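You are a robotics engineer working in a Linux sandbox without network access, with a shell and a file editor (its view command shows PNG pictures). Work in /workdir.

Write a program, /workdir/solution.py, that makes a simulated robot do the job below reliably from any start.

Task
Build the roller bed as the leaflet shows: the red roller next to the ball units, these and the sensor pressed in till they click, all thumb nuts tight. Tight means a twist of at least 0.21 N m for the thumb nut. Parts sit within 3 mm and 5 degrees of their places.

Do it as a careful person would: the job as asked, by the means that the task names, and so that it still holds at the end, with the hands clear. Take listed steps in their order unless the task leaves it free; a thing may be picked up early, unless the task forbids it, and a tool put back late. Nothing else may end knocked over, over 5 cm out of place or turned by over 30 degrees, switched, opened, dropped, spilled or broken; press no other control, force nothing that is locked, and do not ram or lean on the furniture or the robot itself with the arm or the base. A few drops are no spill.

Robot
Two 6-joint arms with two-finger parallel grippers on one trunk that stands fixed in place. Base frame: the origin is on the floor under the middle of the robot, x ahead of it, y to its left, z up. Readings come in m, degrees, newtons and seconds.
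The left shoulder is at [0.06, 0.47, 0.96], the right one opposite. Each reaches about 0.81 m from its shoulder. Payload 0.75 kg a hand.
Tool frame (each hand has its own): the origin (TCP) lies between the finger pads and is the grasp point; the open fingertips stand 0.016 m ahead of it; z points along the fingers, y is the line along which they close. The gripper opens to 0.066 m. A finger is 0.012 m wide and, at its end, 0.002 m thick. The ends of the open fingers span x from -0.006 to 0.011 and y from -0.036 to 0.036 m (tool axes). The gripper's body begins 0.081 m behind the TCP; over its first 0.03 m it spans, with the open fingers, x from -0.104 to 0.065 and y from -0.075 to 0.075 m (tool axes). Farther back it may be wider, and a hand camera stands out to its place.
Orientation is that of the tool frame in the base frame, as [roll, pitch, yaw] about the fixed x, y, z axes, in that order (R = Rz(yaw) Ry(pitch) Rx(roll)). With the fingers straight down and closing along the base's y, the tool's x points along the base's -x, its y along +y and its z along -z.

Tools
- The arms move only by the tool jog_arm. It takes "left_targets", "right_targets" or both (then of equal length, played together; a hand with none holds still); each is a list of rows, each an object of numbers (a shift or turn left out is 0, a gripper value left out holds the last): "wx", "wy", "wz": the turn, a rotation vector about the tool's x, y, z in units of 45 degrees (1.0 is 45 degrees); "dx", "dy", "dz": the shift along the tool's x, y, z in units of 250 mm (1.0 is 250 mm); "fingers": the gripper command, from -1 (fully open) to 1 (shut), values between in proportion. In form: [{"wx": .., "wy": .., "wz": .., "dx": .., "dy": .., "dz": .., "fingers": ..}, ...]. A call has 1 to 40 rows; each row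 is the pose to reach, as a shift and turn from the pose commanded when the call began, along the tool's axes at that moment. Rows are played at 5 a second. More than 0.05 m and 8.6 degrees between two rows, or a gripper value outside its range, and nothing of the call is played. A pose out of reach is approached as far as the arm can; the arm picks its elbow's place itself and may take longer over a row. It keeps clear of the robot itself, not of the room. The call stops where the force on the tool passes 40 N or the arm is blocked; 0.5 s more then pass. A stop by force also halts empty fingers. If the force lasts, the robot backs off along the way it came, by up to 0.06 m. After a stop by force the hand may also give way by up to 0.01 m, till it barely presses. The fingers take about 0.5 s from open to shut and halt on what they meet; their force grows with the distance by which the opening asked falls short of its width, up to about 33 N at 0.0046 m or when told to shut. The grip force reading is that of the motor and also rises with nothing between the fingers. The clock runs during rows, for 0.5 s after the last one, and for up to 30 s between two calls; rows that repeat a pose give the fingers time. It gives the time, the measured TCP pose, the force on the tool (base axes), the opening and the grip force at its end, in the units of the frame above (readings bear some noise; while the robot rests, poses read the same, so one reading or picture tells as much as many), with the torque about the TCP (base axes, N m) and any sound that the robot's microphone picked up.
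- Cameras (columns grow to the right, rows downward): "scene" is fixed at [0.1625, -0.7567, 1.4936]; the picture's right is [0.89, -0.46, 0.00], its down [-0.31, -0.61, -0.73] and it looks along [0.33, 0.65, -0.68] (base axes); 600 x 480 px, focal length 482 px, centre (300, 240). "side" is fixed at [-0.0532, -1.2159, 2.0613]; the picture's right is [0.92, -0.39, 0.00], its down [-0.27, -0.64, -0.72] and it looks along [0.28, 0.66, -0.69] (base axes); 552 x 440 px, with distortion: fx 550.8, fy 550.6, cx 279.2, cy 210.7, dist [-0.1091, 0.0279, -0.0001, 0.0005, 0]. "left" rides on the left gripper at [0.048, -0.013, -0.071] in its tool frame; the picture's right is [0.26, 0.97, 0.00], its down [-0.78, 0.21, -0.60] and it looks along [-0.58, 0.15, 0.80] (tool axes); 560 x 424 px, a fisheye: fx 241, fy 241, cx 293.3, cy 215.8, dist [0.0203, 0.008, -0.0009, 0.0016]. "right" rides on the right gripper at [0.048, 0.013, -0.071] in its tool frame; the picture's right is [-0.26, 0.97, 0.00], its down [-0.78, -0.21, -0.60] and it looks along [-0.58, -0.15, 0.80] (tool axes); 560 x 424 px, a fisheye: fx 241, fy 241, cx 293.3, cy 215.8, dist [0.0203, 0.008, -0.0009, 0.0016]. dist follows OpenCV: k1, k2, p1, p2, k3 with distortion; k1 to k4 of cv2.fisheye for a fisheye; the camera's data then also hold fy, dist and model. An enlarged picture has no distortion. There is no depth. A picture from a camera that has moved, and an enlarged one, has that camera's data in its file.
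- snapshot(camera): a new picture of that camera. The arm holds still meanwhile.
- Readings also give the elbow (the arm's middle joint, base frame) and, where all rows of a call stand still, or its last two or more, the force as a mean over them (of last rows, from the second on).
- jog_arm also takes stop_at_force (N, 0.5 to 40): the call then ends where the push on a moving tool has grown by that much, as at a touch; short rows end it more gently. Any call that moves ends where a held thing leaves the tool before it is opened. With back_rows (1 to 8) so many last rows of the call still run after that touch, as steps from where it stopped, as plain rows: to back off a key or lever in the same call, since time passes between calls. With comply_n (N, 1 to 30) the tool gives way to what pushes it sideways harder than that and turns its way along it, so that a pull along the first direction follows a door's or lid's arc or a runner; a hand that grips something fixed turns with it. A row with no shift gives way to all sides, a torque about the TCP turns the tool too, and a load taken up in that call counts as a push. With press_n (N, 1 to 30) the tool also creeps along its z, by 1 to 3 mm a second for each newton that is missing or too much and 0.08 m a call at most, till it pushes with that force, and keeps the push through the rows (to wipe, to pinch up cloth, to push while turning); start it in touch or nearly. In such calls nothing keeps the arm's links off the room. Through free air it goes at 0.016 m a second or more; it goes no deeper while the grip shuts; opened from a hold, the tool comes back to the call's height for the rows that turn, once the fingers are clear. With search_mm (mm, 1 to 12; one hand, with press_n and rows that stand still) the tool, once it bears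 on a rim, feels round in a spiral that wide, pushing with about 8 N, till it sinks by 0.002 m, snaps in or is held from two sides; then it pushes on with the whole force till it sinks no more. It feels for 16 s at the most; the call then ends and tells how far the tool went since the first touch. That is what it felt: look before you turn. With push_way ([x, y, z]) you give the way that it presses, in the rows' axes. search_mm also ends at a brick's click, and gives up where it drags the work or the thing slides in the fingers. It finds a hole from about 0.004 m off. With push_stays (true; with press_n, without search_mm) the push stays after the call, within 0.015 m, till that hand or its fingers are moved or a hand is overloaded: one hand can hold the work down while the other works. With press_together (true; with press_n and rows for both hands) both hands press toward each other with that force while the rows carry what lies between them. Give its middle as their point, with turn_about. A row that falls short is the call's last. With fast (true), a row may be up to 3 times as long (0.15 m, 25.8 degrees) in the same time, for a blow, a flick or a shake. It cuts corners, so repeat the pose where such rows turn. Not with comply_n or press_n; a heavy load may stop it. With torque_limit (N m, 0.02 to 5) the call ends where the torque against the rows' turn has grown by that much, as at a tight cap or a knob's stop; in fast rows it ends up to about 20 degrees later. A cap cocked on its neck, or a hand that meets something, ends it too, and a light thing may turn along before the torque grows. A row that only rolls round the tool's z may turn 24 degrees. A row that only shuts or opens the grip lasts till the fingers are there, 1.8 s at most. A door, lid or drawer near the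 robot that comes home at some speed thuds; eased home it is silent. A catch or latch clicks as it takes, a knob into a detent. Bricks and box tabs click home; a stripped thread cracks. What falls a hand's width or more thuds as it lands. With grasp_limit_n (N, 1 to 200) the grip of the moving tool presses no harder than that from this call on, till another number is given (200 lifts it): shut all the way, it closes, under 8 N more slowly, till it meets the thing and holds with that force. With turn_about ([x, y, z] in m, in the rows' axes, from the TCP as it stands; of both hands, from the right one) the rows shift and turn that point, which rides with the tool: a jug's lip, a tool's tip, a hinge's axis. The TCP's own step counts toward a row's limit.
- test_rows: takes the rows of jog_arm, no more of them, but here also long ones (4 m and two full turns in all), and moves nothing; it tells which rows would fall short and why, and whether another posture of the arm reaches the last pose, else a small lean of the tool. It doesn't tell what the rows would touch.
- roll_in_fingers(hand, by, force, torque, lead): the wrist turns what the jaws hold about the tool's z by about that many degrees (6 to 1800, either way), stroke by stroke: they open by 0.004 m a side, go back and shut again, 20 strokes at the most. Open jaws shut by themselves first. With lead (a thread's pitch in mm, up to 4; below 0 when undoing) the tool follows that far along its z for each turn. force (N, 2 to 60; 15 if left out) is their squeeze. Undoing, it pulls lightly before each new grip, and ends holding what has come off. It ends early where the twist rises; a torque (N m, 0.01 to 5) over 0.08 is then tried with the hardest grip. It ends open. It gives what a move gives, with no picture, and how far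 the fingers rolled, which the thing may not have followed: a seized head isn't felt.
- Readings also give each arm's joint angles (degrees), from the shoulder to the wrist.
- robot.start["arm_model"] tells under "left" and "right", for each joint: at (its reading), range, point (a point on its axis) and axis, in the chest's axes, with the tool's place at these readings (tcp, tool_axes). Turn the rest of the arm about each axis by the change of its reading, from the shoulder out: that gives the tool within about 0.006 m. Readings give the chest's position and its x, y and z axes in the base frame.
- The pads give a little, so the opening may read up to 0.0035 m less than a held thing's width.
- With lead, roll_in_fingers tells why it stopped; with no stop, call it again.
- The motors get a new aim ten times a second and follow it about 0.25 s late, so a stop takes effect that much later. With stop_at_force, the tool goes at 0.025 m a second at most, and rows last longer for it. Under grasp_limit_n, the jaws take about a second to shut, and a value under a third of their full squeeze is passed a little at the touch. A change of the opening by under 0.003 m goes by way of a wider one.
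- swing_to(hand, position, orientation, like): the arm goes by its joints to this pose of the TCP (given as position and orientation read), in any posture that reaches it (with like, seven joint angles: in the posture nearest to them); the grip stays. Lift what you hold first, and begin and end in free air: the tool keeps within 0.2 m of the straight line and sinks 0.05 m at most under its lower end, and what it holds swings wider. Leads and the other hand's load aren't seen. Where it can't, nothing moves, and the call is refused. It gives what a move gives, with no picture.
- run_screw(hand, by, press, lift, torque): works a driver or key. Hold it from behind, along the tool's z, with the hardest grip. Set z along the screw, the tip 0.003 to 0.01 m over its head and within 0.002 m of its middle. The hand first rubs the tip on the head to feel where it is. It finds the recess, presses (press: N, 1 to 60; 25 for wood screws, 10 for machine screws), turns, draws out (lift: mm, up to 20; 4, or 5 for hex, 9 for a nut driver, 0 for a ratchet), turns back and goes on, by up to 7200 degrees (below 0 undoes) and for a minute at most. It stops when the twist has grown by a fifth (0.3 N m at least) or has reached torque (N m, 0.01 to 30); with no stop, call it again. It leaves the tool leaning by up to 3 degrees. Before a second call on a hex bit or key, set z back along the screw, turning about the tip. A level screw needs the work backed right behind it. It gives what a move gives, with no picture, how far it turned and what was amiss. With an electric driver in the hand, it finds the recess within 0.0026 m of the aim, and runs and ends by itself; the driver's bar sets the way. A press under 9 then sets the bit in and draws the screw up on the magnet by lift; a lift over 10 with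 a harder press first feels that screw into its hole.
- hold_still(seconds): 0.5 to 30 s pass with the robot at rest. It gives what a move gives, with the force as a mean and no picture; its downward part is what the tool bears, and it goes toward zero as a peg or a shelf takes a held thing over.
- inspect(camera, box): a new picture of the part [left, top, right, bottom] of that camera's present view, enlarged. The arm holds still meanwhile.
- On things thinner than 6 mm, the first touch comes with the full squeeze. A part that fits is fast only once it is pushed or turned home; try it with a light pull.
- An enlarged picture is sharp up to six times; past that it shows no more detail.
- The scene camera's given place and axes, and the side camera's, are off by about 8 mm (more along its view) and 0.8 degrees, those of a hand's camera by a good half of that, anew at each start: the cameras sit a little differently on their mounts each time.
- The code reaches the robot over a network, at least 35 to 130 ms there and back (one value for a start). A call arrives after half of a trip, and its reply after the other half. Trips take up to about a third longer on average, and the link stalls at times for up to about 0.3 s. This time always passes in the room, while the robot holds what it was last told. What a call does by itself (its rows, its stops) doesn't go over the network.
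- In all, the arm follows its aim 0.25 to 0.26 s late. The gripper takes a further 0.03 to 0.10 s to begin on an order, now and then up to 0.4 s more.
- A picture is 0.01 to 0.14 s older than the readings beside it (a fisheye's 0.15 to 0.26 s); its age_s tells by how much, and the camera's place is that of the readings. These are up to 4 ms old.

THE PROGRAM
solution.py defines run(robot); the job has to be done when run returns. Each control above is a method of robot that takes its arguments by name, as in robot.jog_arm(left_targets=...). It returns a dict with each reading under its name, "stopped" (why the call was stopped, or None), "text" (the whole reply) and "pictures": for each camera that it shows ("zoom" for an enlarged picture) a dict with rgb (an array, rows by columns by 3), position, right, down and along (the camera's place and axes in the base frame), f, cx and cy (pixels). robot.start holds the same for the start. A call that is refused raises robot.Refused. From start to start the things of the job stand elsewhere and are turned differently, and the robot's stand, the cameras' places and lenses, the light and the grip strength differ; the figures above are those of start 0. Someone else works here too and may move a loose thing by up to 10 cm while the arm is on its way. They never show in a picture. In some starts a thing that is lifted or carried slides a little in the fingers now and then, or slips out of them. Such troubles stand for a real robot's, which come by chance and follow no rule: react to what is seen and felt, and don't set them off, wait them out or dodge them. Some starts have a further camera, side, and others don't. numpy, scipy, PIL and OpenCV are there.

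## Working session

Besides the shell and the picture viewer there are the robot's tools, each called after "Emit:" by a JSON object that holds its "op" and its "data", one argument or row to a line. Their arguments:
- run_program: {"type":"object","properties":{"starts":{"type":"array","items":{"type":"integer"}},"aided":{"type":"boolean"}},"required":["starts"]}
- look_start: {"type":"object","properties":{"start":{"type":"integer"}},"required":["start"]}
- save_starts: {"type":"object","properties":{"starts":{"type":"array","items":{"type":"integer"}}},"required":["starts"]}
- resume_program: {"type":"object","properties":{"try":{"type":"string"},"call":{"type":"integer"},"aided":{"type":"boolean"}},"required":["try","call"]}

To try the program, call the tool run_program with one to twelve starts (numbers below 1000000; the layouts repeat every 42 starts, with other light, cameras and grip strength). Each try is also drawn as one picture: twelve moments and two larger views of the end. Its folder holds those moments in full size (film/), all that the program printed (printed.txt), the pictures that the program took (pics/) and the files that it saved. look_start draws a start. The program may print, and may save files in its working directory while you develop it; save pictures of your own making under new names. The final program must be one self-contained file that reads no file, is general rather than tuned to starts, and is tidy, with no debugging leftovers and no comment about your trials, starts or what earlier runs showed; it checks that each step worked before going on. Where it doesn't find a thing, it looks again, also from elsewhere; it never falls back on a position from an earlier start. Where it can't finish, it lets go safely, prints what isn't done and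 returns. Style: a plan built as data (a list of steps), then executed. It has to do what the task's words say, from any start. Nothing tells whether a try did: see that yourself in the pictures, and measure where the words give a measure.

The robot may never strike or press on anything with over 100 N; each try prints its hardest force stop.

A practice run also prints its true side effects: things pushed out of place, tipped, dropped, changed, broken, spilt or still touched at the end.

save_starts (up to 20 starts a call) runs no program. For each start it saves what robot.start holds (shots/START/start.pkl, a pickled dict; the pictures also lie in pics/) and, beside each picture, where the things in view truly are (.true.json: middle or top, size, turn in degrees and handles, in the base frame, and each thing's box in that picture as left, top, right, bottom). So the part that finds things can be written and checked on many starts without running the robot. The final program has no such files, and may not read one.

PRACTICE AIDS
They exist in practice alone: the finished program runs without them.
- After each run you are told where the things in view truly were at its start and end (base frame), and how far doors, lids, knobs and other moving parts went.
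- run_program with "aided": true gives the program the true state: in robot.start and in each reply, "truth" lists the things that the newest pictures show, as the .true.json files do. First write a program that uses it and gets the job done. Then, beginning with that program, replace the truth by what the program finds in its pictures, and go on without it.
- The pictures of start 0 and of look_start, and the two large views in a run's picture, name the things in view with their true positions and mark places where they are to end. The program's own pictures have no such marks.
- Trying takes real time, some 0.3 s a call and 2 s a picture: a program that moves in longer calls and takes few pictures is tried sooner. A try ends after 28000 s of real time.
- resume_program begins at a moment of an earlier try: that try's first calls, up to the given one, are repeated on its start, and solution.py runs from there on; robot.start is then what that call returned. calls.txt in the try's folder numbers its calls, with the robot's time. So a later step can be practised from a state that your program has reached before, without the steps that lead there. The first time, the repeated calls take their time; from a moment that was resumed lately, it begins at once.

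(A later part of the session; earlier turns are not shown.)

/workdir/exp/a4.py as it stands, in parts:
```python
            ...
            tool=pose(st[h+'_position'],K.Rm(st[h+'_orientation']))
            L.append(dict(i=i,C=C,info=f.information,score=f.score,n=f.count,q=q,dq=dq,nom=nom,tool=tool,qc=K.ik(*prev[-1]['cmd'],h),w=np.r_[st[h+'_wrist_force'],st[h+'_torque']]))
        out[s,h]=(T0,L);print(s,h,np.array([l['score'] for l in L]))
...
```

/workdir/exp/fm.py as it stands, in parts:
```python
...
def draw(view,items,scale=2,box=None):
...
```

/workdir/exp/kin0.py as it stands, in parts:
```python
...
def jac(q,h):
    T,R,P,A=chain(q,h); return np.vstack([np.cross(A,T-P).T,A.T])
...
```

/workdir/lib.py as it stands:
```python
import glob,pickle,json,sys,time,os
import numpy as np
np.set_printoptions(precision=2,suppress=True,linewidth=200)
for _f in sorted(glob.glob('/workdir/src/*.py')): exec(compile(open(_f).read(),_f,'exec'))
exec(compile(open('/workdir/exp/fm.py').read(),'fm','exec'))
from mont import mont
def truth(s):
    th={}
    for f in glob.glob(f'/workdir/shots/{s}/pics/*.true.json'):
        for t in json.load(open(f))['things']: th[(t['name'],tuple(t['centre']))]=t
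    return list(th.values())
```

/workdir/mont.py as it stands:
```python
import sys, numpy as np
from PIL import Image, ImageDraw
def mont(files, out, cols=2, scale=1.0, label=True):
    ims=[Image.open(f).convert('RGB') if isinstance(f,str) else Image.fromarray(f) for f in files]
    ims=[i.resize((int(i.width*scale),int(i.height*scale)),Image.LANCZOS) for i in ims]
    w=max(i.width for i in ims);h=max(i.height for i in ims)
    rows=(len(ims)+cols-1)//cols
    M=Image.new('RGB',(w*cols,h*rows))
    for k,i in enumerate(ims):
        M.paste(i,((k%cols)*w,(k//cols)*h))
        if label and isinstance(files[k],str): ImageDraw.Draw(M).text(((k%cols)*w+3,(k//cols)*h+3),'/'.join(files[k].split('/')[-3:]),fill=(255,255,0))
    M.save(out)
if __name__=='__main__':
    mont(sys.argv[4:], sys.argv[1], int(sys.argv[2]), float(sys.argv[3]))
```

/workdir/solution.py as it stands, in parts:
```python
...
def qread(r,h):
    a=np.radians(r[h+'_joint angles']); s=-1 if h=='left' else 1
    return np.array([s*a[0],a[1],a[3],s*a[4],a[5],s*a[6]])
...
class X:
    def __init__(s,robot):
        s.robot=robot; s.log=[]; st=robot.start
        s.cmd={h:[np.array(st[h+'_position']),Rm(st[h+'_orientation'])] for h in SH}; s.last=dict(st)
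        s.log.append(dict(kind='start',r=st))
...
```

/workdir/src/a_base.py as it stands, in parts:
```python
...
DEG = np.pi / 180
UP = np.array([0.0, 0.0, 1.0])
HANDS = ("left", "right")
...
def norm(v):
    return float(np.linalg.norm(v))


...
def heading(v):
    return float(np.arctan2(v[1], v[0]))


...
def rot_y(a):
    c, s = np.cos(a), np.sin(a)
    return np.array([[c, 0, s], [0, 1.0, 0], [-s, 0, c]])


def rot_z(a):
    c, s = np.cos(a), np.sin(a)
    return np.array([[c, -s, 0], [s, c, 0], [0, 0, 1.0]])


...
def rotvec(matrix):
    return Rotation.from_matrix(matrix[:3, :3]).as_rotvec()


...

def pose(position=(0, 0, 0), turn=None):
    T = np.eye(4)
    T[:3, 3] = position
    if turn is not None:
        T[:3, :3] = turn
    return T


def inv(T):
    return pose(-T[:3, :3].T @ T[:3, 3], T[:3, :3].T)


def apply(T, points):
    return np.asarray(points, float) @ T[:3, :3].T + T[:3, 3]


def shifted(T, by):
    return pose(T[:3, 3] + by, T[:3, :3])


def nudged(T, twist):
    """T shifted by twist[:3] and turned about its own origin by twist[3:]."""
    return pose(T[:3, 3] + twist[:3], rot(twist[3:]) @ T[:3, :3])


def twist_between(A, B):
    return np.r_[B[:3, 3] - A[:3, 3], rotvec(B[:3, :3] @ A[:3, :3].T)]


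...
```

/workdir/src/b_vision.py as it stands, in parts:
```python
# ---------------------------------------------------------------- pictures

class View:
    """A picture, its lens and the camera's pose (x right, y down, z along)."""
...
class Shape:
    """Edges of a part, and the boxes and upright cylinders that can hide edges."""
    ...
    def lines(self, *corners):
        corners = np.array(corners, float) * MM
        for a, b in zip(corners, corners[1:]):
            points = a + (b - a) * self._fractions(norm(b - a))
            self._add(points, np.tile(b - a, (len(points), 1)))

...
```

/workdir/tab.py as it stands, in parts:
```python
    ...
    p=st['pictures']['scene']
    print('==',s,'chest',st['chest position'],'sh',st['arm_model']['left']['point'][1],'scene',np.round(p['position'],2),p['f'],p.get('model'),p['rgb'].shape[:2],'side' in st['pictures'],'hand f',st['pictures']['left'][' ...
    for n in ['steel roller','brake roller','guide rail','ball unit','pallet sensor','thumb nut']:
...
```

```bash
cd /workdir; cat > src/c_arm.py <<'EOF'
# ---------------------------------------------------------------- arms

UPPER_ARM = np.array([0.05955, 0.0, 0.3])
FOREARM = 0.3
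WRIST_TO_TCP = 0.1997
JOINT_LOW = np.array([-170, -100, 30, -170, -102, -173]) * DEG
JOINT_HIGH = np.array([170, 68.5, 170, 170, 123, 173]) * DEG
PLAY = np.array([0.05, 0.8, 0.6, 0.3, 0.4, 0.25]) * DEG      # how far friction keeps a joint behind its command
SAG = np.array([0.0, 0.15, 0.14, 0.0, 0.0, 0.0]) * DEG       # droop for each N m of the arm's own weight
STIFFNESS = np.array([43.0, 135, 135, 10, 37, 10])           # N m per radian
FULL_OPENING = 0.066


class Trouble(Exception):
    """A step did not work out."""


class Arm:
    """One arm. Its joint angles q are true ones: the readings plus the offsets found by calibration."""

    def __init__(self, robot, hand):
        self.robot, self.hand = robot, hand
        start = robot.start
        self.side = 1 if hand == "left" else -1
        self.signs = np.array([-self.side, 1, 1, -self.side, 1, -self.side])
        self.shoulder = np.round(np.add(start["chest position"], start["arm_model"][hand]["point"][1]), 3)
        self.offsets = np.zeros(6)
        self.bias = np.zeros(6)
        self.load = 0.0
        self.heard = ""
        self.take(start)
        self.mount = inv(self.forward(self.read)) @ View(start["pictures"][hand]).pose
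        self.command = self.forward(self.read)

    def chain(self, q):
        """The tool's pose, and a point on and the direction of each joint's axis."""
        waist = rot_z(q[0])
        fore = waist @ rot_y(q[1] + q[2])
        wrist = fore @ rot_z(q[3]) @ rot_y(q[4])
        elbow = self.shoulder + waist @ rot_y(q[1]) @ UPPER_ARM
        centre = elbow + fore[:, 2] * FOREARM
        tool = pose(centre + wrist[:, 2] * WRIST_TO_TCP, wrist @ rot_z(q[5]))
        points = np.array([self.shoulder, self.shoulder, elbow, centre, centre, centre])
        return tool, points, np.array([UP, waist[:, 1], waist[:, 1], fore[:, 2], wrist[:, 1], wrist[:, 2]])

    def forward(self, q):
        return self.chain(q)[0]

    def jacobian(self, q, point=None):
        tool, points, axes = self.chain(q)
        return np.vstack([np.cross(axes, (tool[:3, 3] if point is None else point) - points).T, axes.T])

    def weight_torques(self, q):
        tool, points, axes = self.chain(q)
        torques = np.zeros(6)
        for mass, centre, n in ((0.8, 0.3 * points[1] + 0.7 * points[2], 2),
                                (0.75, 0.4 * points[2] + 0.6 * points[3], 3),
                                (0.75, apply(tool, (-0.012, 0, -0.11)), 6)):
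            lever = centre - points[:n]
            torques[:n] += 9.81 * mass * (lever[:, 0] * axes[:n, 1] - lever[:, 1] * axes[:n, 0])
        return torques

    def solve(self, T, near=None):
        """The joint angles for a tool pose, nearest to the given ones; None if it is out of reach."""
        centre = T[:3, 3] - T[:3, 2] * WRIST_TO_TCP - self.shoulder
        upper, crook = norm(UPPER_ARM), np.arctan2(UPPER_ARM[0], UPPER_ARM[2])
        cosine = (centre @ centre - upper ** 2 - FOREARM ** 2) / (2 * upper * FOREARM)
        if abs(cosine) > 1:
            return None
        bend = np.arccos(cosine)
        lean = np.arctan2(norm(centre[:2]), centre[2]) - np.arctan2(FOREARM * np.sin(bend), upper + FOREARM * cosine)
        M = (rot_z(heading(centre)) @ rot_y(lean + bend)).T @ T[:3, :3]
        found = [np.array([heading(centre), lean - crook, bend + crook, np.arctan2(k * M[1, 2], k * M[0, 2]),
                           k * np.arccos(np.clip(M[2, 2], -1, 1)), np.arctan2(k * M[2, 1], -k * M[2, 0])])
                 for k in (1, -1)]
        q = found[0] if near is None else min(found, key=lambda q: norm((q - near)[3:5]))
        return q if np.all((q - self.offsets > JOINT_LOW) & (q - self.offsets < JOINT_HIGH)) else None

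    def take(self, reply):
        """Notes a reply's readings; the pose read sharpens the rounded joint angles."""
        def reading(name):
            return reply[f"{self.hand}_{name}"]
        rough = np.delete(reading("joint angles"), 2) * self.signs * DEG
        seen = pose(reading("position"), Rotation.from_euler("xyz", reading("orientation"), degrees=True).as_matrix())
        weights = np.repeat([6.0, 1.0], 3)
        A = np.vstack([self.jacobian(rough) * weights[:, None], np.eye(6)])
        gap = twist_between(self.forward(rough), seen) * weights
        self.read = rough + np.linalg.lstsq(A, np.r_[gap, np.zeros(6)], rcond=None)[0]
        self.opening = reading("opening")
        self.force = np.array(reply.get(f"{self.hand}_mean force", reading("wrist_force")), float)
        self.torque = np.array(reading("torque"), float)
        self.reply = reply
        self.heard += reply["text"]

    @property
    def q(self):
        return self.read + self.offsets

    @property
    def tool(self):
        return self.forward(self.q)

    def aim(self, q, push=None):
        """The command under which the joints rest at q free of friction, pushing with a wrench at the TCP."""
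        wrench = np.r_[0, 0, self.load, 0, 0, 0] + (0 if push is None else push)
        return (q - self.offsets + self.bias - SAG * self.weight_torques(q)
                + self.jacobian(q).T @ wrench / STIFFNESS)

    def send(self, commands, **options):
        """Plays (joint command, opening) pairs as rows, splitting steps that are too long."""
        rows, last = [], self.command
        for joints, opening in commands:
            goal = self.forward(joints)
            step = twist_between(last, goal)
            n = int(max(norm(step[:3]) / 0.048, norm(step[3:]) / (8.2 * DEG))) + 1
            rows += [(nudged(last, step * k / n), opening) for k in range(1, n + 1)]
            last = goal
        while rows:
            targets, origin, previous = [], inv(self.command), np.zeros(3)
            for goal, opening in rows[:40]:
                shift, turn = (origin @ goal)[:3, 3], rotvec(origin @ goal)
                if norm(turn - previous) > 8.55 * DEG:
                    break
                values, previous = np.r_[shift / 0.25, turn / (45 * DEG)], turn
                targets.append(dict(zip(("dx", "dy", "dz", "wx", "wy", "wz"), values.tolist())))
                if opening is not None:
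                    targets[-1]["fingers"] = float(np.clip(1 - 2 * opening / FULL_OPENING, -1, 1))
            self.take(self.robot.jog_arm(**{f"{self.hand}_targets": targets}, **options))
            if self.reply["stopped"]:
                self.command, self.bias = self.forward(self.read), np.zeros(6)
                return self.reply["stopped"]
            self.command, rows = rows[len(targets) - 1][0], rows[len(targets):]
        return None
EOF
cat > exp/e3.py <<'EOF'
import pickle,time
D=rot_y(np.pi)
def run(robot):
    rng=np.random.default_rng(3);log=[]
    h='right' if robot.start['pictures']['scene']['position'][1]<0 else 'left'
    a=Arm(robot,h)
    def rp(stretch):
        while True:
            az=-a.side*rng.uniform(-0.1,0.3);r=rng.uniform(0.3,0.68);T=pose(a.shoulder+(r*np.cos(az),r*np.sin(az),rng.uniform(-0.11,-0.06)),rot_z(az+rng.uniform(-.6,.6))@rot_y(-rng.uniform(0,.7))@D@rot_z(rng.uniform(-.3,.3)))
            q=a.solve(T)
            if q is not None and (34*DEG<q[2]<40*DEG if stretch else q[2]>45*DEG) and q[1]<64*DEG: return T,q
    for k in range(8):
        T,q=rp(k%4==3)
        a.take(robot.swing_to(hand=h,position=T[:3,3].tolist(),orientation=Rotation.from_matrix(T[:3,:3]).as_euler('xyz',degrees=True).tolist(),like=np.insert(q*a.signs/DEG,2,0).tolist()));a.command=T
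        for j in range(10):
            sc=[4,1,0.3,2,0.3][j%5]*DEG
            qd=(q if sc>DEG else a.q)+np.clip(rng.normal(size=6),-1.3,1.3)*sc*[1,.5,.7,1,1,1];q0=a.q;sg=np.sign(qd-q0)
            c=a.aim(qd);nh=2+(j//5)
            a.send([(c+sg*PLAY,None)]*nh+[(c,None)])
            log.append(dict(k=k,q0=q0,qd=qd,q=a.q,sg=sg,nh=nh,g=a.weight_torques(qd),F=a.force,M=a.torque,t=a.reply['time']))
    pickle.dump(log,open('log.pkl','wb'))
    # stiffness: press shut fingers on the bench
    T=pose(a.shoulder+(0.5,a.side*0.17,-0.17),D);q=a.solve(T)
    a.take(robot.swing_to(hand=h,position=(T[:3,3]+(0,0,.06)).tolist(),orientation=[180,0,180]));a.command=shifted(T,(0,0,.06))
    a.send([(a.aim(q),0)]*4)
    for z in np.arange(0.78,0.735,-0.01):
        qd=a.solve(pose((*T[:2,3],z),D));a.send([(a.aim(qd)+np.sign(qd-a.q)*PLAY,0)]*3);print(round(z,3),a.tool[:3,3].round(4),a.force)
    q=a.q;pl=[]
    for w in [(0,0,0),(0,0,-5),(0,0,-10),(0,0,-20),(4,0,-20),(-4,0,-20),(0,4,-20),(0,-4,-20),(0,0,-20),(0,0,-20,0,0,.3),(0,0,-20,0,0,-.3),(0,0,-20,0,.5,0),(0,0,-20,.5,0,0),(0,0,-10),(0,0,0)]:
        w=np.r_[w,0,0,0][:6];c=a.aim(q,w);s=a.send([(c,0)]*4)
        np.set_printoptions(precision=2,suppress=True,linewidth=200)
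        print(w,'F',a.force,a.torque,'dq',(a.q-q)/DEG,'cmd-q',(c-a.aim(a.q))/DEG,'tau',a.jacobian(a.q).T@np.r_[a.force,a.torque],s)
EOF
cat src/a_base.py src/b_vision.py src/c_arm.py exp/e3.py > solution.py
```

```text
(no output)
```

Emit:
{"op": "run_program", "data": {
  "starts": [0,10],
  "aided": true
}}

```text
start 0: the program ran to its end; ended at 156 s after 110 calls; force stops 1, the hardest at 40 N; side effects: none; picture: runs/006_start0/film.png
truly, at the start (base frame, m): steel roller middle [0.46, 0.42, 0.761], turned -75.0 degrees; steel roller middle [0.473, 0.372, 0.761], turned -75.0 degrees; steel roller middle [0.498, 0.275, 0.761], turned -75.0 degrees; steel roller middle [0.678, 0.194, 0.756], turned 52.0 degrees; brake roller middle [0.485, 0.323, 0.761], turned -75.0 degrees; guide rail middle [0.385, -0.053, 0.747], turned -94.0 degrees; guide rail middle [0.457, -0.044, 0.747], turned -93.0 degrees; ball unit middle [0.617, -0.34, 0.76], turned -90.0 degrees; ball unit middle [0.616, -0.46, 0.76], turned -90.0 degrees; pallet sensor middle [0.616, -0.4, 0.758], turned -90.0 degrees; thumb nut middle [0.436, -0.266, 0.749], turned 23.0 degrees; thumb nut middle [0.562, -0.362, 0.764], turned -6.0 degrees; thumb nut middle [0.404, -0.34, 0.749], turned -97.0 degrees; thumb nut middle [0.462, -0.502, 0.749], turned 39.0 degrees; roller rest middle [0.485, 0.323, 0.745], turned -75.0 degrees
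truly, at the end (base frame, m): steel roller middle [0.46, 0.42, 0.761], turned -75.0 degrees; steel roller middle [0.473, 0.372, 0.761], turned -75.0 degrees; steel roller middle [0.498, 0.275, 0.761], turned -75.0 degrees; steel roller middle [0.678, 0.194, 0.756], turned 52.0 degrees; brake roller middle [0.485, 0.323, 0.761], turned -75.0 degrees; guide rail middle [0.385, -0.053, 0.747], turned -94.0 degrees; guide rail middle [0.457, -0.044, 0.747], turned -93.0 degrees; ball unit middle [0.617, -0.34, 0.76], turned -90.0 degrees; ball unit middle [0.616, -0.46, 0.76], turned -90.0 degrees; pallet sensor middle [0.616, -0.4, 0.758], turned -90.0 degrees; thumb nut middle [0.436, -0.266, 0.749], turned 23.0 degrees; thumb nut middle [0.562, -0.362, 0.764], turned -6.0 degrees; thumb nut middle [0.404, -0.34, 0.749], turned -97.0 degrees; thumb nut middle [0.462, -0.502, 0.749], turned 39.0 degrees; nut board middle [0.581, -0.399, 0.748], turned -90.0 degrees; roller rest middle [0.485, 0.323, 0.745], turned -75.0 degrees
05  0.03] tau [  0.05 -19.2   -8.98   0.     0.2   -0.  ] None
[  4   0 -20   0   0   0] F [-11.18   0.57  37.18] [0.01 0.13 0.02] dq [-0.01 -0.13  0.07  0.4   0.08 -0.01] cmd-q [ 0.92  4.3   1.58  0.84 -1.21  0.01] tau [ -1.6  -17.36  -5.8   -0.53   2.23  -0.02] stopped in row 4 (right hand): the force on the tool passed its limit at 40 N (the readings are from after the stop); the commanded pose is now the measured one
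[ -4   0 -20   0   0   0] F [14.55 -1.25 23.92] [ 0.12 -0.09 -0.11] dq [ 0.2  -0.03 -0.01 -0.39  0.01 -0.3 ] cmd-q [-1.11  4.85  2.78 -0.94  1.19  0.3 ] tau [  1.75 -15.61 -11.25   0.76  -2.91   0.11] None
[  0   4 -20   0   0   0] F [ 10.05 -11.75  25.99] [-0.27  0.07  0.14] dq [-0.58 -0.12  0.21  2.15 -0.19 -0.44] cmd-q [3.25 4.73 2.19 1.54 0.63 0.44] tau [ -4.04 -16.52 -11.5   -1.43  -2.77  -0.14] None
[  0  -4 -20   0   0   0] F [ 2.67  8.34 24.49] [ 0.33  0.03 -0.16] dq [ 0.59 -0.1   0.19 -1.64 -0.3  -0.04] cmd-q [-3.26  4.48  1.83 -2.13 -0.07  0.04] tau [  4.48 -12.83  -6.23   1.75   0.08   0.16] None
[  0   0 -20   0   0   0] F [-2.95  1.89 27.53] [-0.08 -0.14  0.05] dq [ 0.01 -0.04  0.06  0.09 -0.15 -0.72] cmd-q [-0.01  4.53  2.16 -0.13  0.19  0.72] tau [  0.49 -14.05  -6.15   0.11   0.47  -0.05] None
[  0.    0.  -20.    0.    0.    0.3] F [ 0.    0.77 29.32] [ 0.05 -0.02 -0.11] dq [ 0.14 -0.03  0.08 -0.32 -0.18 -1.65] cmd-q [ 0.26  4.53  2.13 -0.58  0.22 -0.07] tau [  0.28 -15.49  -7.57   0.21  -0.     0.11] None
[  0.    0.  -20.    0.    0.   -0.3] F [-3.08  1.46 26.48] [-0.08 -0.11  0.09] dq [-0.3   0.   -0.03  0.87 -0.1   0.87] cmd-q [-0.1   4.49  2.24 -0.05  0.13  0.84] tau [  0.29 -13.47  -5.86   0.05   0.5   -0.09] None
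[  0.    0.  -20.    0.    0.5   0. ] F [ 5.24 -0.11 28.94] [ 0.05 -0.22 -0.14] dq [ 0.15  0.01 -0.04 -0.44 -0.12  0.44] cmd-q [-0.15  4.69  2.45 -0.41  0.89 -0.44] tau [  0.7  -16.56  -9.5    0.42  -1.24   0.14] None
[  0.    0.  -20.    0.5   0.    0. ] F [-2.17 -0.62 26.91] [-0.18 -0.24  0.07] dq [-0.76  0.01 -0.04  2.19 -0.   -0.94] cmd-q [0.76 4.55 2.32 0.11 0.29 0.96] tau [ -0.61 -14.17  -6.67  -0.18   0.04  -0.08] None
[  0   0 -10   0   0   0] F [-5.35  2.19 13.76] [ 0.02 -0.15 -0.06] dq [-0.24 -0.03 -0.07  0.68  0.06 -0.49] cmd-q [ 0.24  2.28  1.18 -0.7  -0.04  0.49] tau [ 0.12 -6.25 -1.71  0.16  1.    0.06] None
[0 0 0 0 0 0] F [-3.41  1.18 -1.24] [ 0.04  0.05 -0.02] dq [-0.14 -0.05 -0.78  0.17  0.18 -0.36] cmd-q [ 0.14  0.06  0.78 -0.17 -0.18  0.36] tau [-0.02  1.45  1.64  0.03  0.79  0.02] None

start 10: the program ran to its end; ended at 155 s after 110 calls; force stops 1, the hardest at 40 N; side effects: none; picture: runs/006_start10/film.png
truly, at the start (base frame, m): steel roller middle [0.572, 0.468, 0.756], turned -95.0 degrees; steel roller middle [0.526, 0.278, 0.761], turned -85.0 degrees; steel roller middle [0.534, 0.179, 0.761], turned -85.0 degrees; steel roller middle [0.538, 0.129, 0.761], turned -85.0 degrees; brake roller middle [0.53, 0.229, 0.761], turned -85.0 degrees; guide rail middle [0.381, -0.086, 0.747], turned -90.0 degrees; guide rail middle [0.429, -0.062, 0.747], turned -90.0 degrees; ball unit middle [0.607, -0.287, 0.752], turned -10.0 degrees; ball unit middle [0.643, -0.488, 0.76], turned -75.0 degrees; pallet sensor middle [0.627, -0.43, 0.758], turned -75.0 degrees; thumb nut middle [0.393, -0.304, 0.749], turned 171.0 degrees; thumb nut middle [0.589, -0.386, 0.764], turned 114.0 degrees; thumb nut middle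 [0.504, -0.468, 0.749], turned 179.0 degrees; thumb nut middle [0.405, -0.451, 0.749], turned 111.0 degrees; roller rest middle [0.53, 0.229, 0.745], turned -85.0 degrees
truly, at the end (base frame, m): steel roller middle [0.572, 0.468, 0.756], turned -95.0 degrees; steel roller middle [0.526, 0.278, 0.761], turned -85.0 degrees; steel roller middle [0.534, 0.179, 0.761], turned -85.0 degrees; steel roller middle [0.538, 0.129, 0.761], turned -85.0 degrees; brake roller middle [0.53, 0.229, 0.761], turned -85.0 degrees; guide rail middle [0.381, -0.086, 0.747], turned -90.0 degrees; guide rail middle [0.429, -0.062, 0.747], turned -90.0 degrees; ball unit middle [0.607, -0.287, 0.752], turned -10.0 degrees; ball unit middle [0.643, -0.488, 0.76], turned -75.0 degrees; pallet sensor middle [0.627, -0.43, 0.758], turned -75.0 degrees; thumb nut middle [0.393, -0.304, 0.749], turned 171.0 degrees; thumb nut middle [0.589, -0.386, 0.764], turned 114.0 degrees; thumb nut middle [0.504, -0.468, 0.749], turned 179.0 degrees; thumb nut middle [0.405, -0.451, 0.749], turned 111.0 degrees; blue tape gun middle [0.539, 0.924, 0.769], turned 10.0 degrees; roller rest middle [0.53, 0.229, 0.745], turned -85.0 degrees
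  2.1  -0.3   0.35  0.38] tau [  0.08 -18.71 -10.46   0.29  -0.88   0.05] None
[  4   0 -20   0   0   0] F [-9.03  0.17 37.21] [ 0.21  0.3  -0.1 ] dq [ 0.1  -0.08  0.12 -0.37 -0.38  0.14] cmd-q [-1.01  4.26  1.55 -0.92 -0.73 -0.14] tau [  1.53 -17.86  -6.61   0.81   1.8    0.1 ] None
[ -4   0 -20   0   0   0] F [ 0.44 -3.84 33.42] [ 0.12 -0.21  0.05] dq [-0.31 -0.01 -0.1   0.72  0.11 -0.29] cmd-q [1.22 4.85 2.89 0.53 1.12 0.29] tau [ -1.96 -17.85  -8.73  -0.57  -0.14  -0.05] None
[  0   4 -20   0   0   0] F [ -5.91 -11.91  36.4 ] [-0.2   0.32  0.16] dq [-0.84  0.2  -0.31  2.22  0.26 -0.77] cmd-q [ 3.52  4.21  2.35  1.5  -0.6   0.77] tau [ -4.84 -17.09  -5.93  -1.62   2.14  -0.15] None
[  0  -4 -20   0   0   0] F [3.7 1.7 2.2] [-0.03  0.    0.03] dq [-0.48  0.21 -0.47  2.38  0.18 -0.78] cmd-q [-2.2   4.41  2.89 -6.14  0.28  0.78] tau [ 0.24 -1.99 -1.98  0.07 -0.8  -0.03] stopped in row 2 (left hand): the force on the tool passed its limit at 40 N (the readings are from after the stop); the commanded pose is now the measured one
[  0   0 -20   0   0   0] F [14.9   6.55 23.27] [ 0.13  0.27 -0.12] dq [ 0.12  0.01 -0.12  0.53 -0.24  0.53] cmd-q [-0.12  4.5   2.34 -0.55  0.3  -0.53] tau [  0.59 -15.5  -11.57   0.53  -3.09   0.13] None
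[  0.    0.  -20.    0.    0.    0.3] F [10.4   5.1  26.36] [ 0.19  0.31 -0.17] dq [ 0.37 -0.   -0.1  -0.11 -0.29 -1.09] cmd-q [ 0.02  4.52  2.32 -0.76  0.35 -0.63] tau [  0.59 -16.17 -10.73   0.57  -2.15   0.17] None
[  0.    0.  -20.    0.    0.   -0.3] F [10.21  4.9  25.51] [0.01 0.24 0.04] dq [-0.02 -0.   -0.07  0.91 -0.3   1.41] cmd-q [-0.38  4.52  2.3  -0.07  0.35  0.31] tau [  0.73 -15.67 -10.42   0.37  -2.1   -0.04] None
[  0.    0.  -20.    0.    0.5   0. ] F [12.38  5.32 26.13] [ 0.17 -0.18 -0.14] dq [-0.06 -0.   -0.09  1.05 -0.21  0.75] cmd-q [ 0.06  4.72  2.52 -0.27  1.   -0.74] tau [  0.39 -16.89 -11.79   0.44  -2.98   0.14] None
[  0.    0.  -20.    0.5   0.    0. ] F [ 6.41  1.78 26.37] [-0.02  0.25  0.05] dq [-0.43 -0.01  0.02  2.14 -0.4  -0.16] cmd-q [0.43 4.45 2.14 0.2  0.21 0.18] tau [ -0.17 -15.17  -9.02   0.14  -1.16  -0.04] None
[  0   0 -10   0   0   0] F [ 1.57  2.81 10.26] [ 0.18  0.06 -0.14] dq [ 0.09 -0.01 -0.11  0.65 -0.24  0.03] cmd-q [-0.09  2.27  1.22 -0.66  0.26 -0.03] tau [ 1.   -5.96 -3.54  0.63 -0.51  0.14] None
[0 0 0 0 0 0] F [ 0.14  0.51 -3.96] [ 0.12 -0.13 -0.02] dq [-0.56 -0.01 -0.37  0.11  0.33 -0.36] cmd-q [ 0.56  0.01  0.38 -0.11 -0.33  0.36] tau [ 0.21  1.89  0.78  0.15 -0.21  0.02] None
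```

```bash
cd /workdir; cat runs/006_start0/printed.txt; cat > tmp/t.py <<'EOF'
from lib import *
for s in (0,10):
    L=pickle.load(open(f'runs/006_start{s}/log.pkl','rb'))
    for st in (0,1):
      l=[e for e in L if (e['k']%4==3)==st]
      for j in range(6):
        y=np.array([e['q'][j]-e['qd'][j] for e in l])/DEG
        A=np.array([[1,e['g'][j] if j and not st else 0,e['sg'][j]*(e['nh']==2),e['sg'][j]*(e['nh']==3),(e['qd']-e['q0'])[j]/DEG*(e['nh']==2),(e['qd']-e['q0'])[j]/DEG*(e['nh']==3)] for e in l])
        x=np.linalg.lstsq(A,y,rcond=None)[0]
        if not st or j in(1,2): print(s,st,j,x,'rms %.3f -> %.3f'%(y.std(),(y-A@x).std()))
    print(np.diff([e['t'] for e in L])[:12])
EOF
./py tmp/t.py
```

```text
0.78 [ 0.5596 -0.6423  0.7802] [ 1.02 -0.66  2.42]
0.77 [ 0.5604 -0.6405  0.7703] [ 1.76 -0.72  2.22]
0.76 [ 0.5591 -0.6399  0.76  ] [-0.45 -0.29  3.01]
0.75 [ 0.5607 -0.6411  0.7559] [-17.     5.67  11.24]
0.74 [ 0.561  -0.6415  0.7554] [-10.26   3.21  26.78]
[0 0 0 0 0 0] F [-5.46  1.54  2.66] [-0.08  0.01  0.02] dq [-0.02 -0.08 -0.05  0.18  0.33 -0.06] cmd-q [ 0.02  0.08  0.05 -0.18 -0.33  0.06] tau [-0.14 -0.27  1.27 -0.13  1.11 -0.02] None
[ 0  0 -5  0  0  0] F [-2.19  0.78  9.08] [-0.05 -0.16  0.01] dq [-0.01 -0.06 -0.05  0.14  0.24 -0.04] cmd-q [ 0.01  1.19  0.6  -0.15 -0.23  0.04] tau [ 0.03 -4.5  -1.72  0.01  0.29 -0.01] None
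[  0   0 -10   0   0   0] F [-2.11  1.01 18.18] [ 0.05 -0.07  0.01] dq [ 0.04 -0.03 -0.06 -0.04  0.17  0.13] cmd-q [-0.04  2.27  1.16  0.02 -0.15 -0.13] tau [ 0.15 -9.2  -3.97  0.11  0.4  -0.01] None
[  0   0 -20   0   0   0] F [-2.13  0.82 36.74] [-0.1  -0.18  0.  ] dq [-0.02  0.05 -0.06  0.06 -0.02 -0.03] cmd-q [ 0.02  4.44  2.27 -0.1   0.05  0.03] tau [  0.05 -19.2   -8.98   0.     0.2   -0.  ] None
[  4   0 -20   0   0   0] F [-11.18   0.57  37.18] [0.01 0.13 0.02] dq [-0.01 -0.13  0.07  0.4   0.08 -0.01] cmd-q [ 0.92  4.3   1.58  0.84 -1.21  0.01] tau [ -1.6  -17.36  -5.8   -0.53   2.23  -0.02] stopped in row 4 (right hand): the force on the tool passed its limit at 40 N (the readings are from after the stop); the commanded pose is now the measured one
[ -4   0 -20   0   0   0] F [14.55 -1.25 23.92] [ 0.12 -0.09 -0.11] dq [ 0.2  -0.03 -0.01 -0.39  0.01 -0.3 ] cmd-q [-1.11  4.85  2.78 -0.94  1.19  0.3 ] tau [  1.75 -15.61 -11.25   0.76  -2.91   0.11] None
[  0   4 -20   0   0   0] F [ 10.05 -11.75  25.99] [-0.27  0.07  0.14] dq [-0.58 -0.12  0.21  2.15 -0.19 -0.44] cmd-q [3.25 4.73 2.19 1.54 0.63 0.44] tau [ -4.04 -16.52 -11.5   -1.43  -2.77  -0.14] None
[  0  -4 -20   0   0   0] F [ 2.67  8.34 24.49] [ 0.33  0.03 -0.16] dq [ 0.59 -0.1   0.19 -1.64 -0.3  -0.04] cmd-q [-3.26  4.48  1.83 -2.13 -0.07  0.04] tau [  4.48 -12.83  -6.23   1.75   0.08   0.16] None
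[  0   0 -20   0   0   0] F [-2.95  1.89 27.53] [-0.08 -0.14  0.05] dq [ 0.01 -0.04  0.06  0.09 -0.15 -0.72] cmd-q [-0.01  4.53  2.16 -0.13  0.19  0.72] tau [  0.49 -14.05  -6.15   0.11   0.47  -0.05] None
[  0.    0.  -20.    0.    0.    0.3] F [ 0.    0.77 29.32] [ 0.05 -0.02 -0.11] dq [ 0.14 -0.03  0.08 -0.32 -0.18 -1.65] cmd-q [ 0.26  4.53  2.13 -0.58  0.22 -0.07] tau [  0.28 -15.49  -7.57   0.21  -0.     0.11] None
[  0.    0.  -20.    0.    0.   -0.3] F [-3.08  1.46 26.48] [-0.08 -0.11  0.09] dq [-0.3   0.   -0.03  0.87 -0.1   0.87] cmd-q [-0.1   4.49  2.24 -0.05  0.13  0.84] tau [  0.29 -13.47  -5.86   0.05   0.5   -0.09] None
[  0.    0.  -20.    0.    0.5   0. ] F [ 5.24 -0.11 28.94] [ 0.05 -0.22 -0.14] dq [ 0.15  0.01 -0.04 -0.44 -0.12  0.44] cmd-q [-0.15  4.69  2.45 -0.41  0.89 -0.44] tau [  0.7  -16.56  -9.5    0.42  -1.24   0.14] None
[  0.    0.  -20.    0.5   0.    0. ] F [-2.17 -0.62 26.91] [-0.18 -0.24  0.07] dq [-0.76  0.01 -0.04  2.19 -0.   -0.94] cmd-q [0.76 4.55 2.32 0.11 0.29 0.96] tau [ -0.61 -14.17  -6.67  -0.18   0.04  -0.08] None
[  0   0 -10   0   0   0] F [-5.35  2.19 13.76] [ 0.02 -0.15 -0.06] dq [-0.24 -0.03 -0.07  0.68  0.06 -0.49] cmd-q [ 0.24  2.28  1.18 -0.7  -0.04  0.49] tau [ 0.12 -6.25 -1.71  0.16  1.    0.06] None
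[0 0 0 0 0 0] F [-3.41  1.18 -1.24] [ 0.04  0.05 -0.02] dq [-0.14 -0.05 -0.78  0.17  0.18 -0.36] cmd-q [ 0.14  0.06  0.78 -0.17 -0.18  0.36] tau [-0.02  1.45  1.64  0.03  0.79  0.02] None
0 0 0 [-0.02 -0.   -0.05 -0.01  0.02  0.  ] rms 0.100 -> 0.096
0 0 1 [-0.09  0.02  0.08  0.11 -0.04 -0.  ] rms 0.152 -> 0.123
0 0 2 [ 0.26 -0.08  0.19  0.2  -0.04 -0.03] rms 0.224 -> 0.149
0 0 3 [-0.12  3.56 -0.01  0.25  0.03 -0.04] rms 0.474 -> 0.401
0 0 4 [ 0.05  0.11  0.06  0.05  0.   -0.01] rms 0.192 -> 0.184
0 0 5 [  0.04 -13.74   0.3    0.1   -0.11  -0.04] rms 0.530 -> 0.473
0 1 1 [-0.03 -0.    0.04  0.25 -0.42 -0.12] rms 0.303 -> 0.207
0 1 2 [-0.11 -0.   -0.25  0.21  0.03 -0.23] rms 0.602 -> 0.556
[1.2 1.2 1.4 1.2 1.6 1.4 1.4 1.4 1.4 3.1 1.3 1.2]
10 0 0 [ 0.06  0.   -0.06 -0.11 -0.    0.03] rms 0.164 -> 0.148
10 0 1 [-0.14  0.02  0.06  0.02 -0.01  0.07] rms 0.203 -> 0.182
10 0 2 [-0.18  0.04  0.14  0.18 -0.01 -0.  ] rms 0.348 -> 0.311
10 0 3 [-0.19  2.83  0.13  0.03 -0.05 -0.02] rms 0.512 -> 0.473
10 0 4 [-0.03  0.52  0.08  0.05 -0.01 -0.  ] rms 0.261 -> 0.244
10 0 5 [  0.14 -18.99  -0.29   0.2    0.13  -0.1 ] rms 0.565 -> 0.496
10 1 1 [-0.06  0.    0.01  0.1  -0.08 -0.24] rms 0.320 -> 0.204
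10 1 2 [ 0.14 -0.    0.45  0.5  -0.17 -0.42] rms 0.656 -> 0.563
[1.2 1.2 1.6 1.3 1.6 1.4 1.4 1.4 1.4 3.1 1.3 1.3]
```

```bash
cd /workdir; cat > tmp/t.py <<'EOF'
from lib import *
from exp import kin0 as K
L=pickle.load(open(f'runs/006_start0/log.pkl','rb'))
for e in L[10:40]:
    J=K.jac(e['q'],'right');tw=J@(e['q']-e['qd'])
    print(e['k'],e['nh'],'step',((e['qd']-e['q0'])/DEG).round(1),'err',((e['q']-e['qd'])/DEG).round(1),(tw[:3]*1000).round(1))
EOF
./py tmp/t.py
```

```text
1 2 step [ 1.4 -1.7  2.7 -4.5  0.9 -4.4] err [ 0.1  0.3 -0.2 -0.4  0.5  0.2] [-1.   0.2 -2.7]
1 2 step [ 1.3 -0.  -0.3 -1.3  1.3  0.8] err [ 0.1 -0.  -0.4 -0.   0.4  0.2] [0.8 1.  2.4]
1 2 step [ 0.2  0.2  0.1 -0.2 -0.2 -0.2] err [-0.2 -0.1  0.  -0.1  0.  -0.1] [-0.1 -2.   1. ]
1 2 step [-0.2 -0.3 -3.7  6.1 -2.9  4.5] err [-0.   0.   0.1  0.4 -0.2 -0.3] [-0.   0.1 -0.6]
1 2 step [-0.4 -0.2 -0.   0.4  0.2  0.1] err [-0.2  0.2 -0.3 -0.1  0.2 -0.1] [ 0.5 -1.9 -0.4]
1 3 step [-3.3  1.9  0.3  3.3 -3.9 -0.2] err [-0.2  0.1 -0.1 -0.3  0.2  0.4] [-0.3 -2.8 -1. ]
1 3 step [-0.1  0.3  0.2  1.3  1.3  1.3] err [ 0.1 -0.  -0.  -0.3  0.2  0.3] [-0.3  1.4  0.2]
1 3 step [-0.4 -0.1 -0.1  0.2 -0.4  0.4] err [ 0.1  0.  -0.2  0.1 -0.   0. ] [0.8 1.3 1. ]
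1 3 step [ 3.9 -2.2 -0.4 -5.8  2.  -1.6] err [ 0.1  0.2 -0.5 -0.1  0.3 -0.1] [0.9 0.8 0.1]
1 3 step [ 0.4 -0.   0.2  0.   0.4  0.2] err [ 0.1  0.   0.6 -0.  -0.1  0.4] [-2.   0.7 -3.9]
2 2 step [-1.2 -2.8  1.4 -2.7 -3.4  1.7] err [ 0.  -0.   0.1 -0.2  0.   0.2] [-0.5 -0.4 -0.4]
2 2 step [ 1.3 -0.1 -0.4 -1.2 -1.3  0.5] err [ 0.   0.  -0.   0.1 -0.1 -0.1] [0.4 0.5 0.1]
2 2 step [ 0.3  0.   0.1  0.   0.  -0.4] err [-0.1  0.2  0.1  0.1  0.1 -0.2] [-1.2 -0.5 -1.8]
2 2 step [-1.2  1.  -2.3  3.   3.3 -2.6] err [-0.1  0.1 -0.3  0.1  0.2 -0.2] [ 0.8 -0.9  0.7]
2 2 step [ 0.3 -0.1 -0.   0.2  0.2  0.4] err [-0.1  0.  -0.3  0.1  0.1 -0. ] [ 1.5 -0.7  1.7]
2 3 step [-4.3  1.6  0.4  1.   4.5  4.9] err [-0.1  0.1  0.1  0.1  0.4 -0.1] [-1.7 -0.3 -0.6]
2 3 step [ 1.   0.1  0.9 -0.3 -0.1  0.8] err [ 0.1 -0.   0.1 -0.2  0.2  0.1] [-1.4  0.2 -0.2]
2 3 step [-0.2  0.2  0.2  0.4 -0.  -0.1] err [ 0.1 -0.1  0.2 -0.1  0.1 -0.1] [-1.2  0.7 -0.1]
2 3 step [ 4.6 -1.2 -0.9  0.3 -3.9 -2.3] err [ 0.2 -0.1 -0.1 -0.1 -0.3  0. ] [2.1 1.2 1.4]
2 3 step [-0.2  0.2 -0.1 -0.3 -0.2 -0.4] err [-0.1 -0.1  0.1 -0.  -0.1 -0.2] [-0.2 -0.5  0.3]
3 2 step [-2.9 -0.6 -1.4 -0.6  5.3  4.2] err [-0.  -0.2  0.6 -0.2 -0.3  0.1] [-0.9 -0.7 -0.8]
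3 2 step [ 1.2 -0.  -0.4 -1.3 -0.3 -1.3] err [ 0.2 -0.1  0.1 -0.2  0.1 -0. ] [-0.4  1.9  0.1]
3 2 step [-0.2  0.1  0.3  0.3 -0.3  0.1] err [ 0.1 -0.   0.8  0.2 -0.4 -0. ] [-1.2  1.9 -4.2]
3 2 step [-0.2  1.2 -1.2  3.8 -1.3 -1.1] err [ 0.1 -0.8  0.7 -0.  -0.6  0.1] [0.6 0.3 4.4]
3 2 step [ 0.4  0.  -0.1  0.4  0.4 -0.2] err [-0.1 -0.1  0.1 -0.1  0.3 -0. ] [-1.4 -0.9 -0.2]
3 3 step [ 1.5 -2.6 -1.2  1.6 -3.1 -4.1] err [ 0.1  0.1 -0.6 -0.   0.2 -0. ] [1.1 1.5 2.3]
3 3 step [-1.3  0.2  0.6  0.6  0.3 -1.3] err [-0.2  0.3 -0.4 -0.1  0.6  0.1] [-0.9 -2.1 -1.3]
3 3 step [ 0.4 -0.  -0.   0.2 -0.4 -0. ] err [-0.   0.  -0.8 -0.   0.1 -0.1] [ 2.1 -0.7  4.8]
3 3 step [ 0.4  2.3  3.7 -3.3 -3.   2.8] err [ 0.   0.1 -0.7 -0.1  0.4  0.1] [1.  0.  2.5]
3 3 step [ 0.1  0.  -0.3 -0.4  0.2  0.1] err [ 0.1  0.5 -0.3 -0.3  0.2  0.2] [-0.3  0.4 -3.6]
```

```bash
cd /workdir; cat > exp/e4.py <<'EOF'
import pickle,time
D=rot_y(np.pi)
def run(robot):
    np.set_printoptions(precision=1,suppress=True,linewidth=200)
    def test(name,rows,n=9,alt=True,**kw):
        robot.swing_to(hand='right',position=[0.55,-0.47,0.9],orientation=[180,0,180]);robot.hold_still(seconds=1);ys=[];fs=[];zs=[];ts=[]
        for i in range(n):
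            s=(-1)**i if alt else 1
            r=robot.jog_arm(right_targets=[dict(dy=s*y/250) for y in rows],**kw);ys.append(r['right_position'][1]*1000+470);zs.append(r['right_position'][2]*1000-900);ts.append(r['time'])
        print(name,'y',np.array(ys),'z',np.array(zs),'dt %.1f'%np.diff(ts).mean())
    test('A',[0.02]);test('B',[0.02]*3);test('C',[0]*3);test('D',[1]);test('E',[0.3],alt=False);test('F',[3]*6);test('F1',[3]);test('F2',[3,3]);test('G',[3],stop_at_force=30);test('H',[6,6,3])
EOF
cat src/a_base.py exp/e4.py > solution.py
```

```text
(no output)
```

Emit:
{"op": "run_program", "data": {
  "starts": [0],
  "aided": true
}}

```text
start 0: the program ran to its end; ended at 119 s after 110 calls; force stops 0; side effects: none; picture: runs/007_start0/film.png
truly, at the start (base frame, m): steel roller middle [0.46, 0.42, 0.761], turned -75.0 degrees; steel roller middle [0.473, 0.372, 0.761], turned -75.0 degrees; steel roller middle [0.498, 0.275, 0.761], turned -75.0 degrees; steel roller middle [0.678, 0.194, 0.756], turned 52.0 degrees; brake roller middle [0.485, 0.323, 0.761], turned -75.0 degrees; guide rail middle [0.385, -0.053, 0.747], turned -94.0 degrees; guide rail middle [0.457, -0.044, 0.747], turned -93.0 degrees; ball unit middle [0.617, -0.34, 0.76], turned -90.0 degrees; ball unit middle [0.616, -0.46, 0.76], turned -90.0 degrees; pallet sensor middle [0.616, -0.4, 0.758], turned -90.0 degrees; thumb nut middle [0.436, -0.266, 0.749], turned 23.0 degrees; thumb nut middle [0.562, -0.362, 0.764], turned -6.0 degrees; thumb nut middle [0.404, -0.34, 0.749], turned -97.0 degrees; thumb nut middle [0.462, -0.502, 0.749], turned 39.0 degrees; roller rest middle [0.485, 0.323, 0.745], turned -75.0 degrees
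truly, at the end (base frame, m): steel roller middle [0.46, 0.42, 0.761], turned -75.0 degrees; steel roller middle [0.473, 0.372, 0.761], turned -75.0 degrees; steel roller middle [0.498, 0.275, 0.761], turned -75.0 degrees; steel roller middle [0.678, 0.194, 0.756], turned 52.0 degrees; brake roller middle [0.485, 0.323, 0.761], turned -75.0 degrees; guide rail middle [0.385, -0.053, 0.747], turned -94.0 degrees; guide rail middle [0.457, -0.044, 0.747], turned -93.0 degrees; ball unit middle [0.617, -0.34, 0.76], turned -90.0 degrees; ball unit middle [0.616, -0.46, 0.76], turned -90.0 degrees; pallet sensor middle [0.616, -0.4, 0.758], turned -90.0 degrees; thumb nut middle [0.436, -0.266, 0.749], turned 23.0 degrees; thumb nut middle [0.562, -0.362, 0.764], turned -6.0 degrees; thumb nut middle [0.404, -0.34, 0.749], turned -97.0 degrees; thumb nut middle [0.462, -0.502, 0.749], turned 39.0 degrees; nut board middle [0.581, -0.399, 0.748], turned -90.0 degrees; roller rest middle [0.485, 0.323, 0.745], turned -75.0 degrees
A y [-0.6 -0.6 -0.6 -0.5 -0.5 -0.5 -0.4 -0.4 -0.4] z [-3.8 -4.  -4.  -4.2 -4.4 -4.5 -4.6 -4.7 -4.9] dt 0.8
B y [-0.6 -0.6 -0.3 -0.3 -0.3 -0.3 -0.3 -0.4 -0.4] z [-5.5 -5.7 -5.9 -6.  -6.2 -6.3 -6.4 -6.6 -6.8] dt 1.2
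C y [-0.3 -0.4 -0.4 -0.4 -0.4 -0.4 -0.4 -0.4 -0.4] z [-7.1 -7.3 -7.4 -7.4 -7.5 -7.6 -7.7 -7.8 -7.8] dt 1.2
D y [-0.5 -0.5 -0.4 -0.4  0.   0.3  0.3  0.3  0.3] z [-7.7 -7.8 -7.8 -7.9 -8.  -8.1 -8.2 -8.3 -8.3] dt 0.8
E y [0.2 0.2 0.2 0.2 0.3 0.3 0.3 0.9 0.9] z [-8.6 -8.6 -8.6 -8.6 -8.6 -8.6 -8.6 -8.4 -8.4] dt 0.8
F y [1.5 1.4 2.  0.8 1.8 1.7 1.7 1.7 1.7] z [-8.5 -8.6 -8.7 -9.2 -9.3 -9.4 -9.5 -9.5 -9.6] dt 1.8
F1 y [1.6 1.4 1.6 1.6 1.8 1.6 1.6 1.2 1.6] z [-9.5 -9.5 -9.5 -9.5 -9.3 -9.3 -9.3 -9.6 -9.6] dt 0.8
F2 y [1.5 1.5 1.8 1.3 1.3 1.3 1.3 0.7 0.7] z [-9.6 -9.7 -9.3 -9.5 -9.4 -9.3 -9.3 -9.3 -9.3] dt 1.0
G y [1.2 1.6 2.  1.6 2.  2.  2.6 2.1 2.1] z [-9.4 -9.5 -9.6 -9.6 -9.6 -9.6 -9.3 -9.3 -9.3] dt 0.8
H y [ 4.  -1.3  4.4 -1.9  3.7 -0.6  5.1 -1.   4.5] z [-9.4 -9.3 -9.1 -9.4 -9.3 -9.3 -9.5 -9.4 -9.5] dt 1.2
```

```bash
cd /workdir; sed -i 's/^    E=np.array(\[twist_between(pred(x,l),l\[.C.\]) for l in L\])/&;pickle.dump((x,nudged(M,x[6:12])),open(f"exp\/mount_{s}_{h}.pkl","wb"))/' exp/a5.py; ./py exp/a5.py >/dev/null; cat > tmp/t.py <<'EOF'
from exp.geo import *
def mkf(g,o):
    g=type('G',(),g);s=Shape(2.5)
    for k in(-1,1):
        y=o*500+g.y0
        s.lines((g.xb0,k*(y+g.sl),-50),(g.xt0,k*y,g.zt),(g.xt1,k*y,g.zt),(g.xt1,k*(y+g.t),g.zt),(g.xb1,k*(y+g.w),-30))
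    return s
g=dict(y0=0,xb0=-19,sl=3,xt0=-3,xt1=6,zt=16,t=2,xb1=22,w=15)
V=[]
for s in(0,2,12):
    log=pickle.load(open(f'runs/005_start{s}/log.pkl','rb'))
    for h in HANDS:
        M=pickle.load(open(f'exp/mount_{s}_{h}.pkl','rb'))[1]
        for o in (0.066,0.0264):
            es=[e for e in log if e.get('kind')=='pic' and e['c']==h and e['tag']=='cal' and abs(e['state'][h+'_opening']-o)<0.002]
            p=dict(es[0]['pic']);p['rgb']=np.percentile(np.array([e['pic']['rgb'] for e in es]),70,axis=0).astype(np.uint8)
            v=View(p);v.pose=M;V.append((s,h,o,v));print(s,h,{e['state'][h+'_opening'] for e in es})
pickle.dump(V,open('tmp/V.pkl','wb'))
def br(v):
    import copy;v=copy.copy(v);v.rgb=(255*(v.rgb/255.)**0.55).astype(np.uint8);return v
mont([draw(br(v),[(mkf(g,o),np.eye(4))],1.7,(30,120,560,424)) for s,h,o,v in V[:4]],'tmp/a.png',2)
EOF
./py tmp/t.py
```

```text
0 left {0.066}
0 left {0.026}
0 right {0.066}
0 right {0.026}
2 left {0.066}
2 left {0.026}
2 right {0.066}
2 right {0.026}
12 left {0.0659}
12 left {0.0259}
12 right {0.0659}
12 right {0.0259}
```

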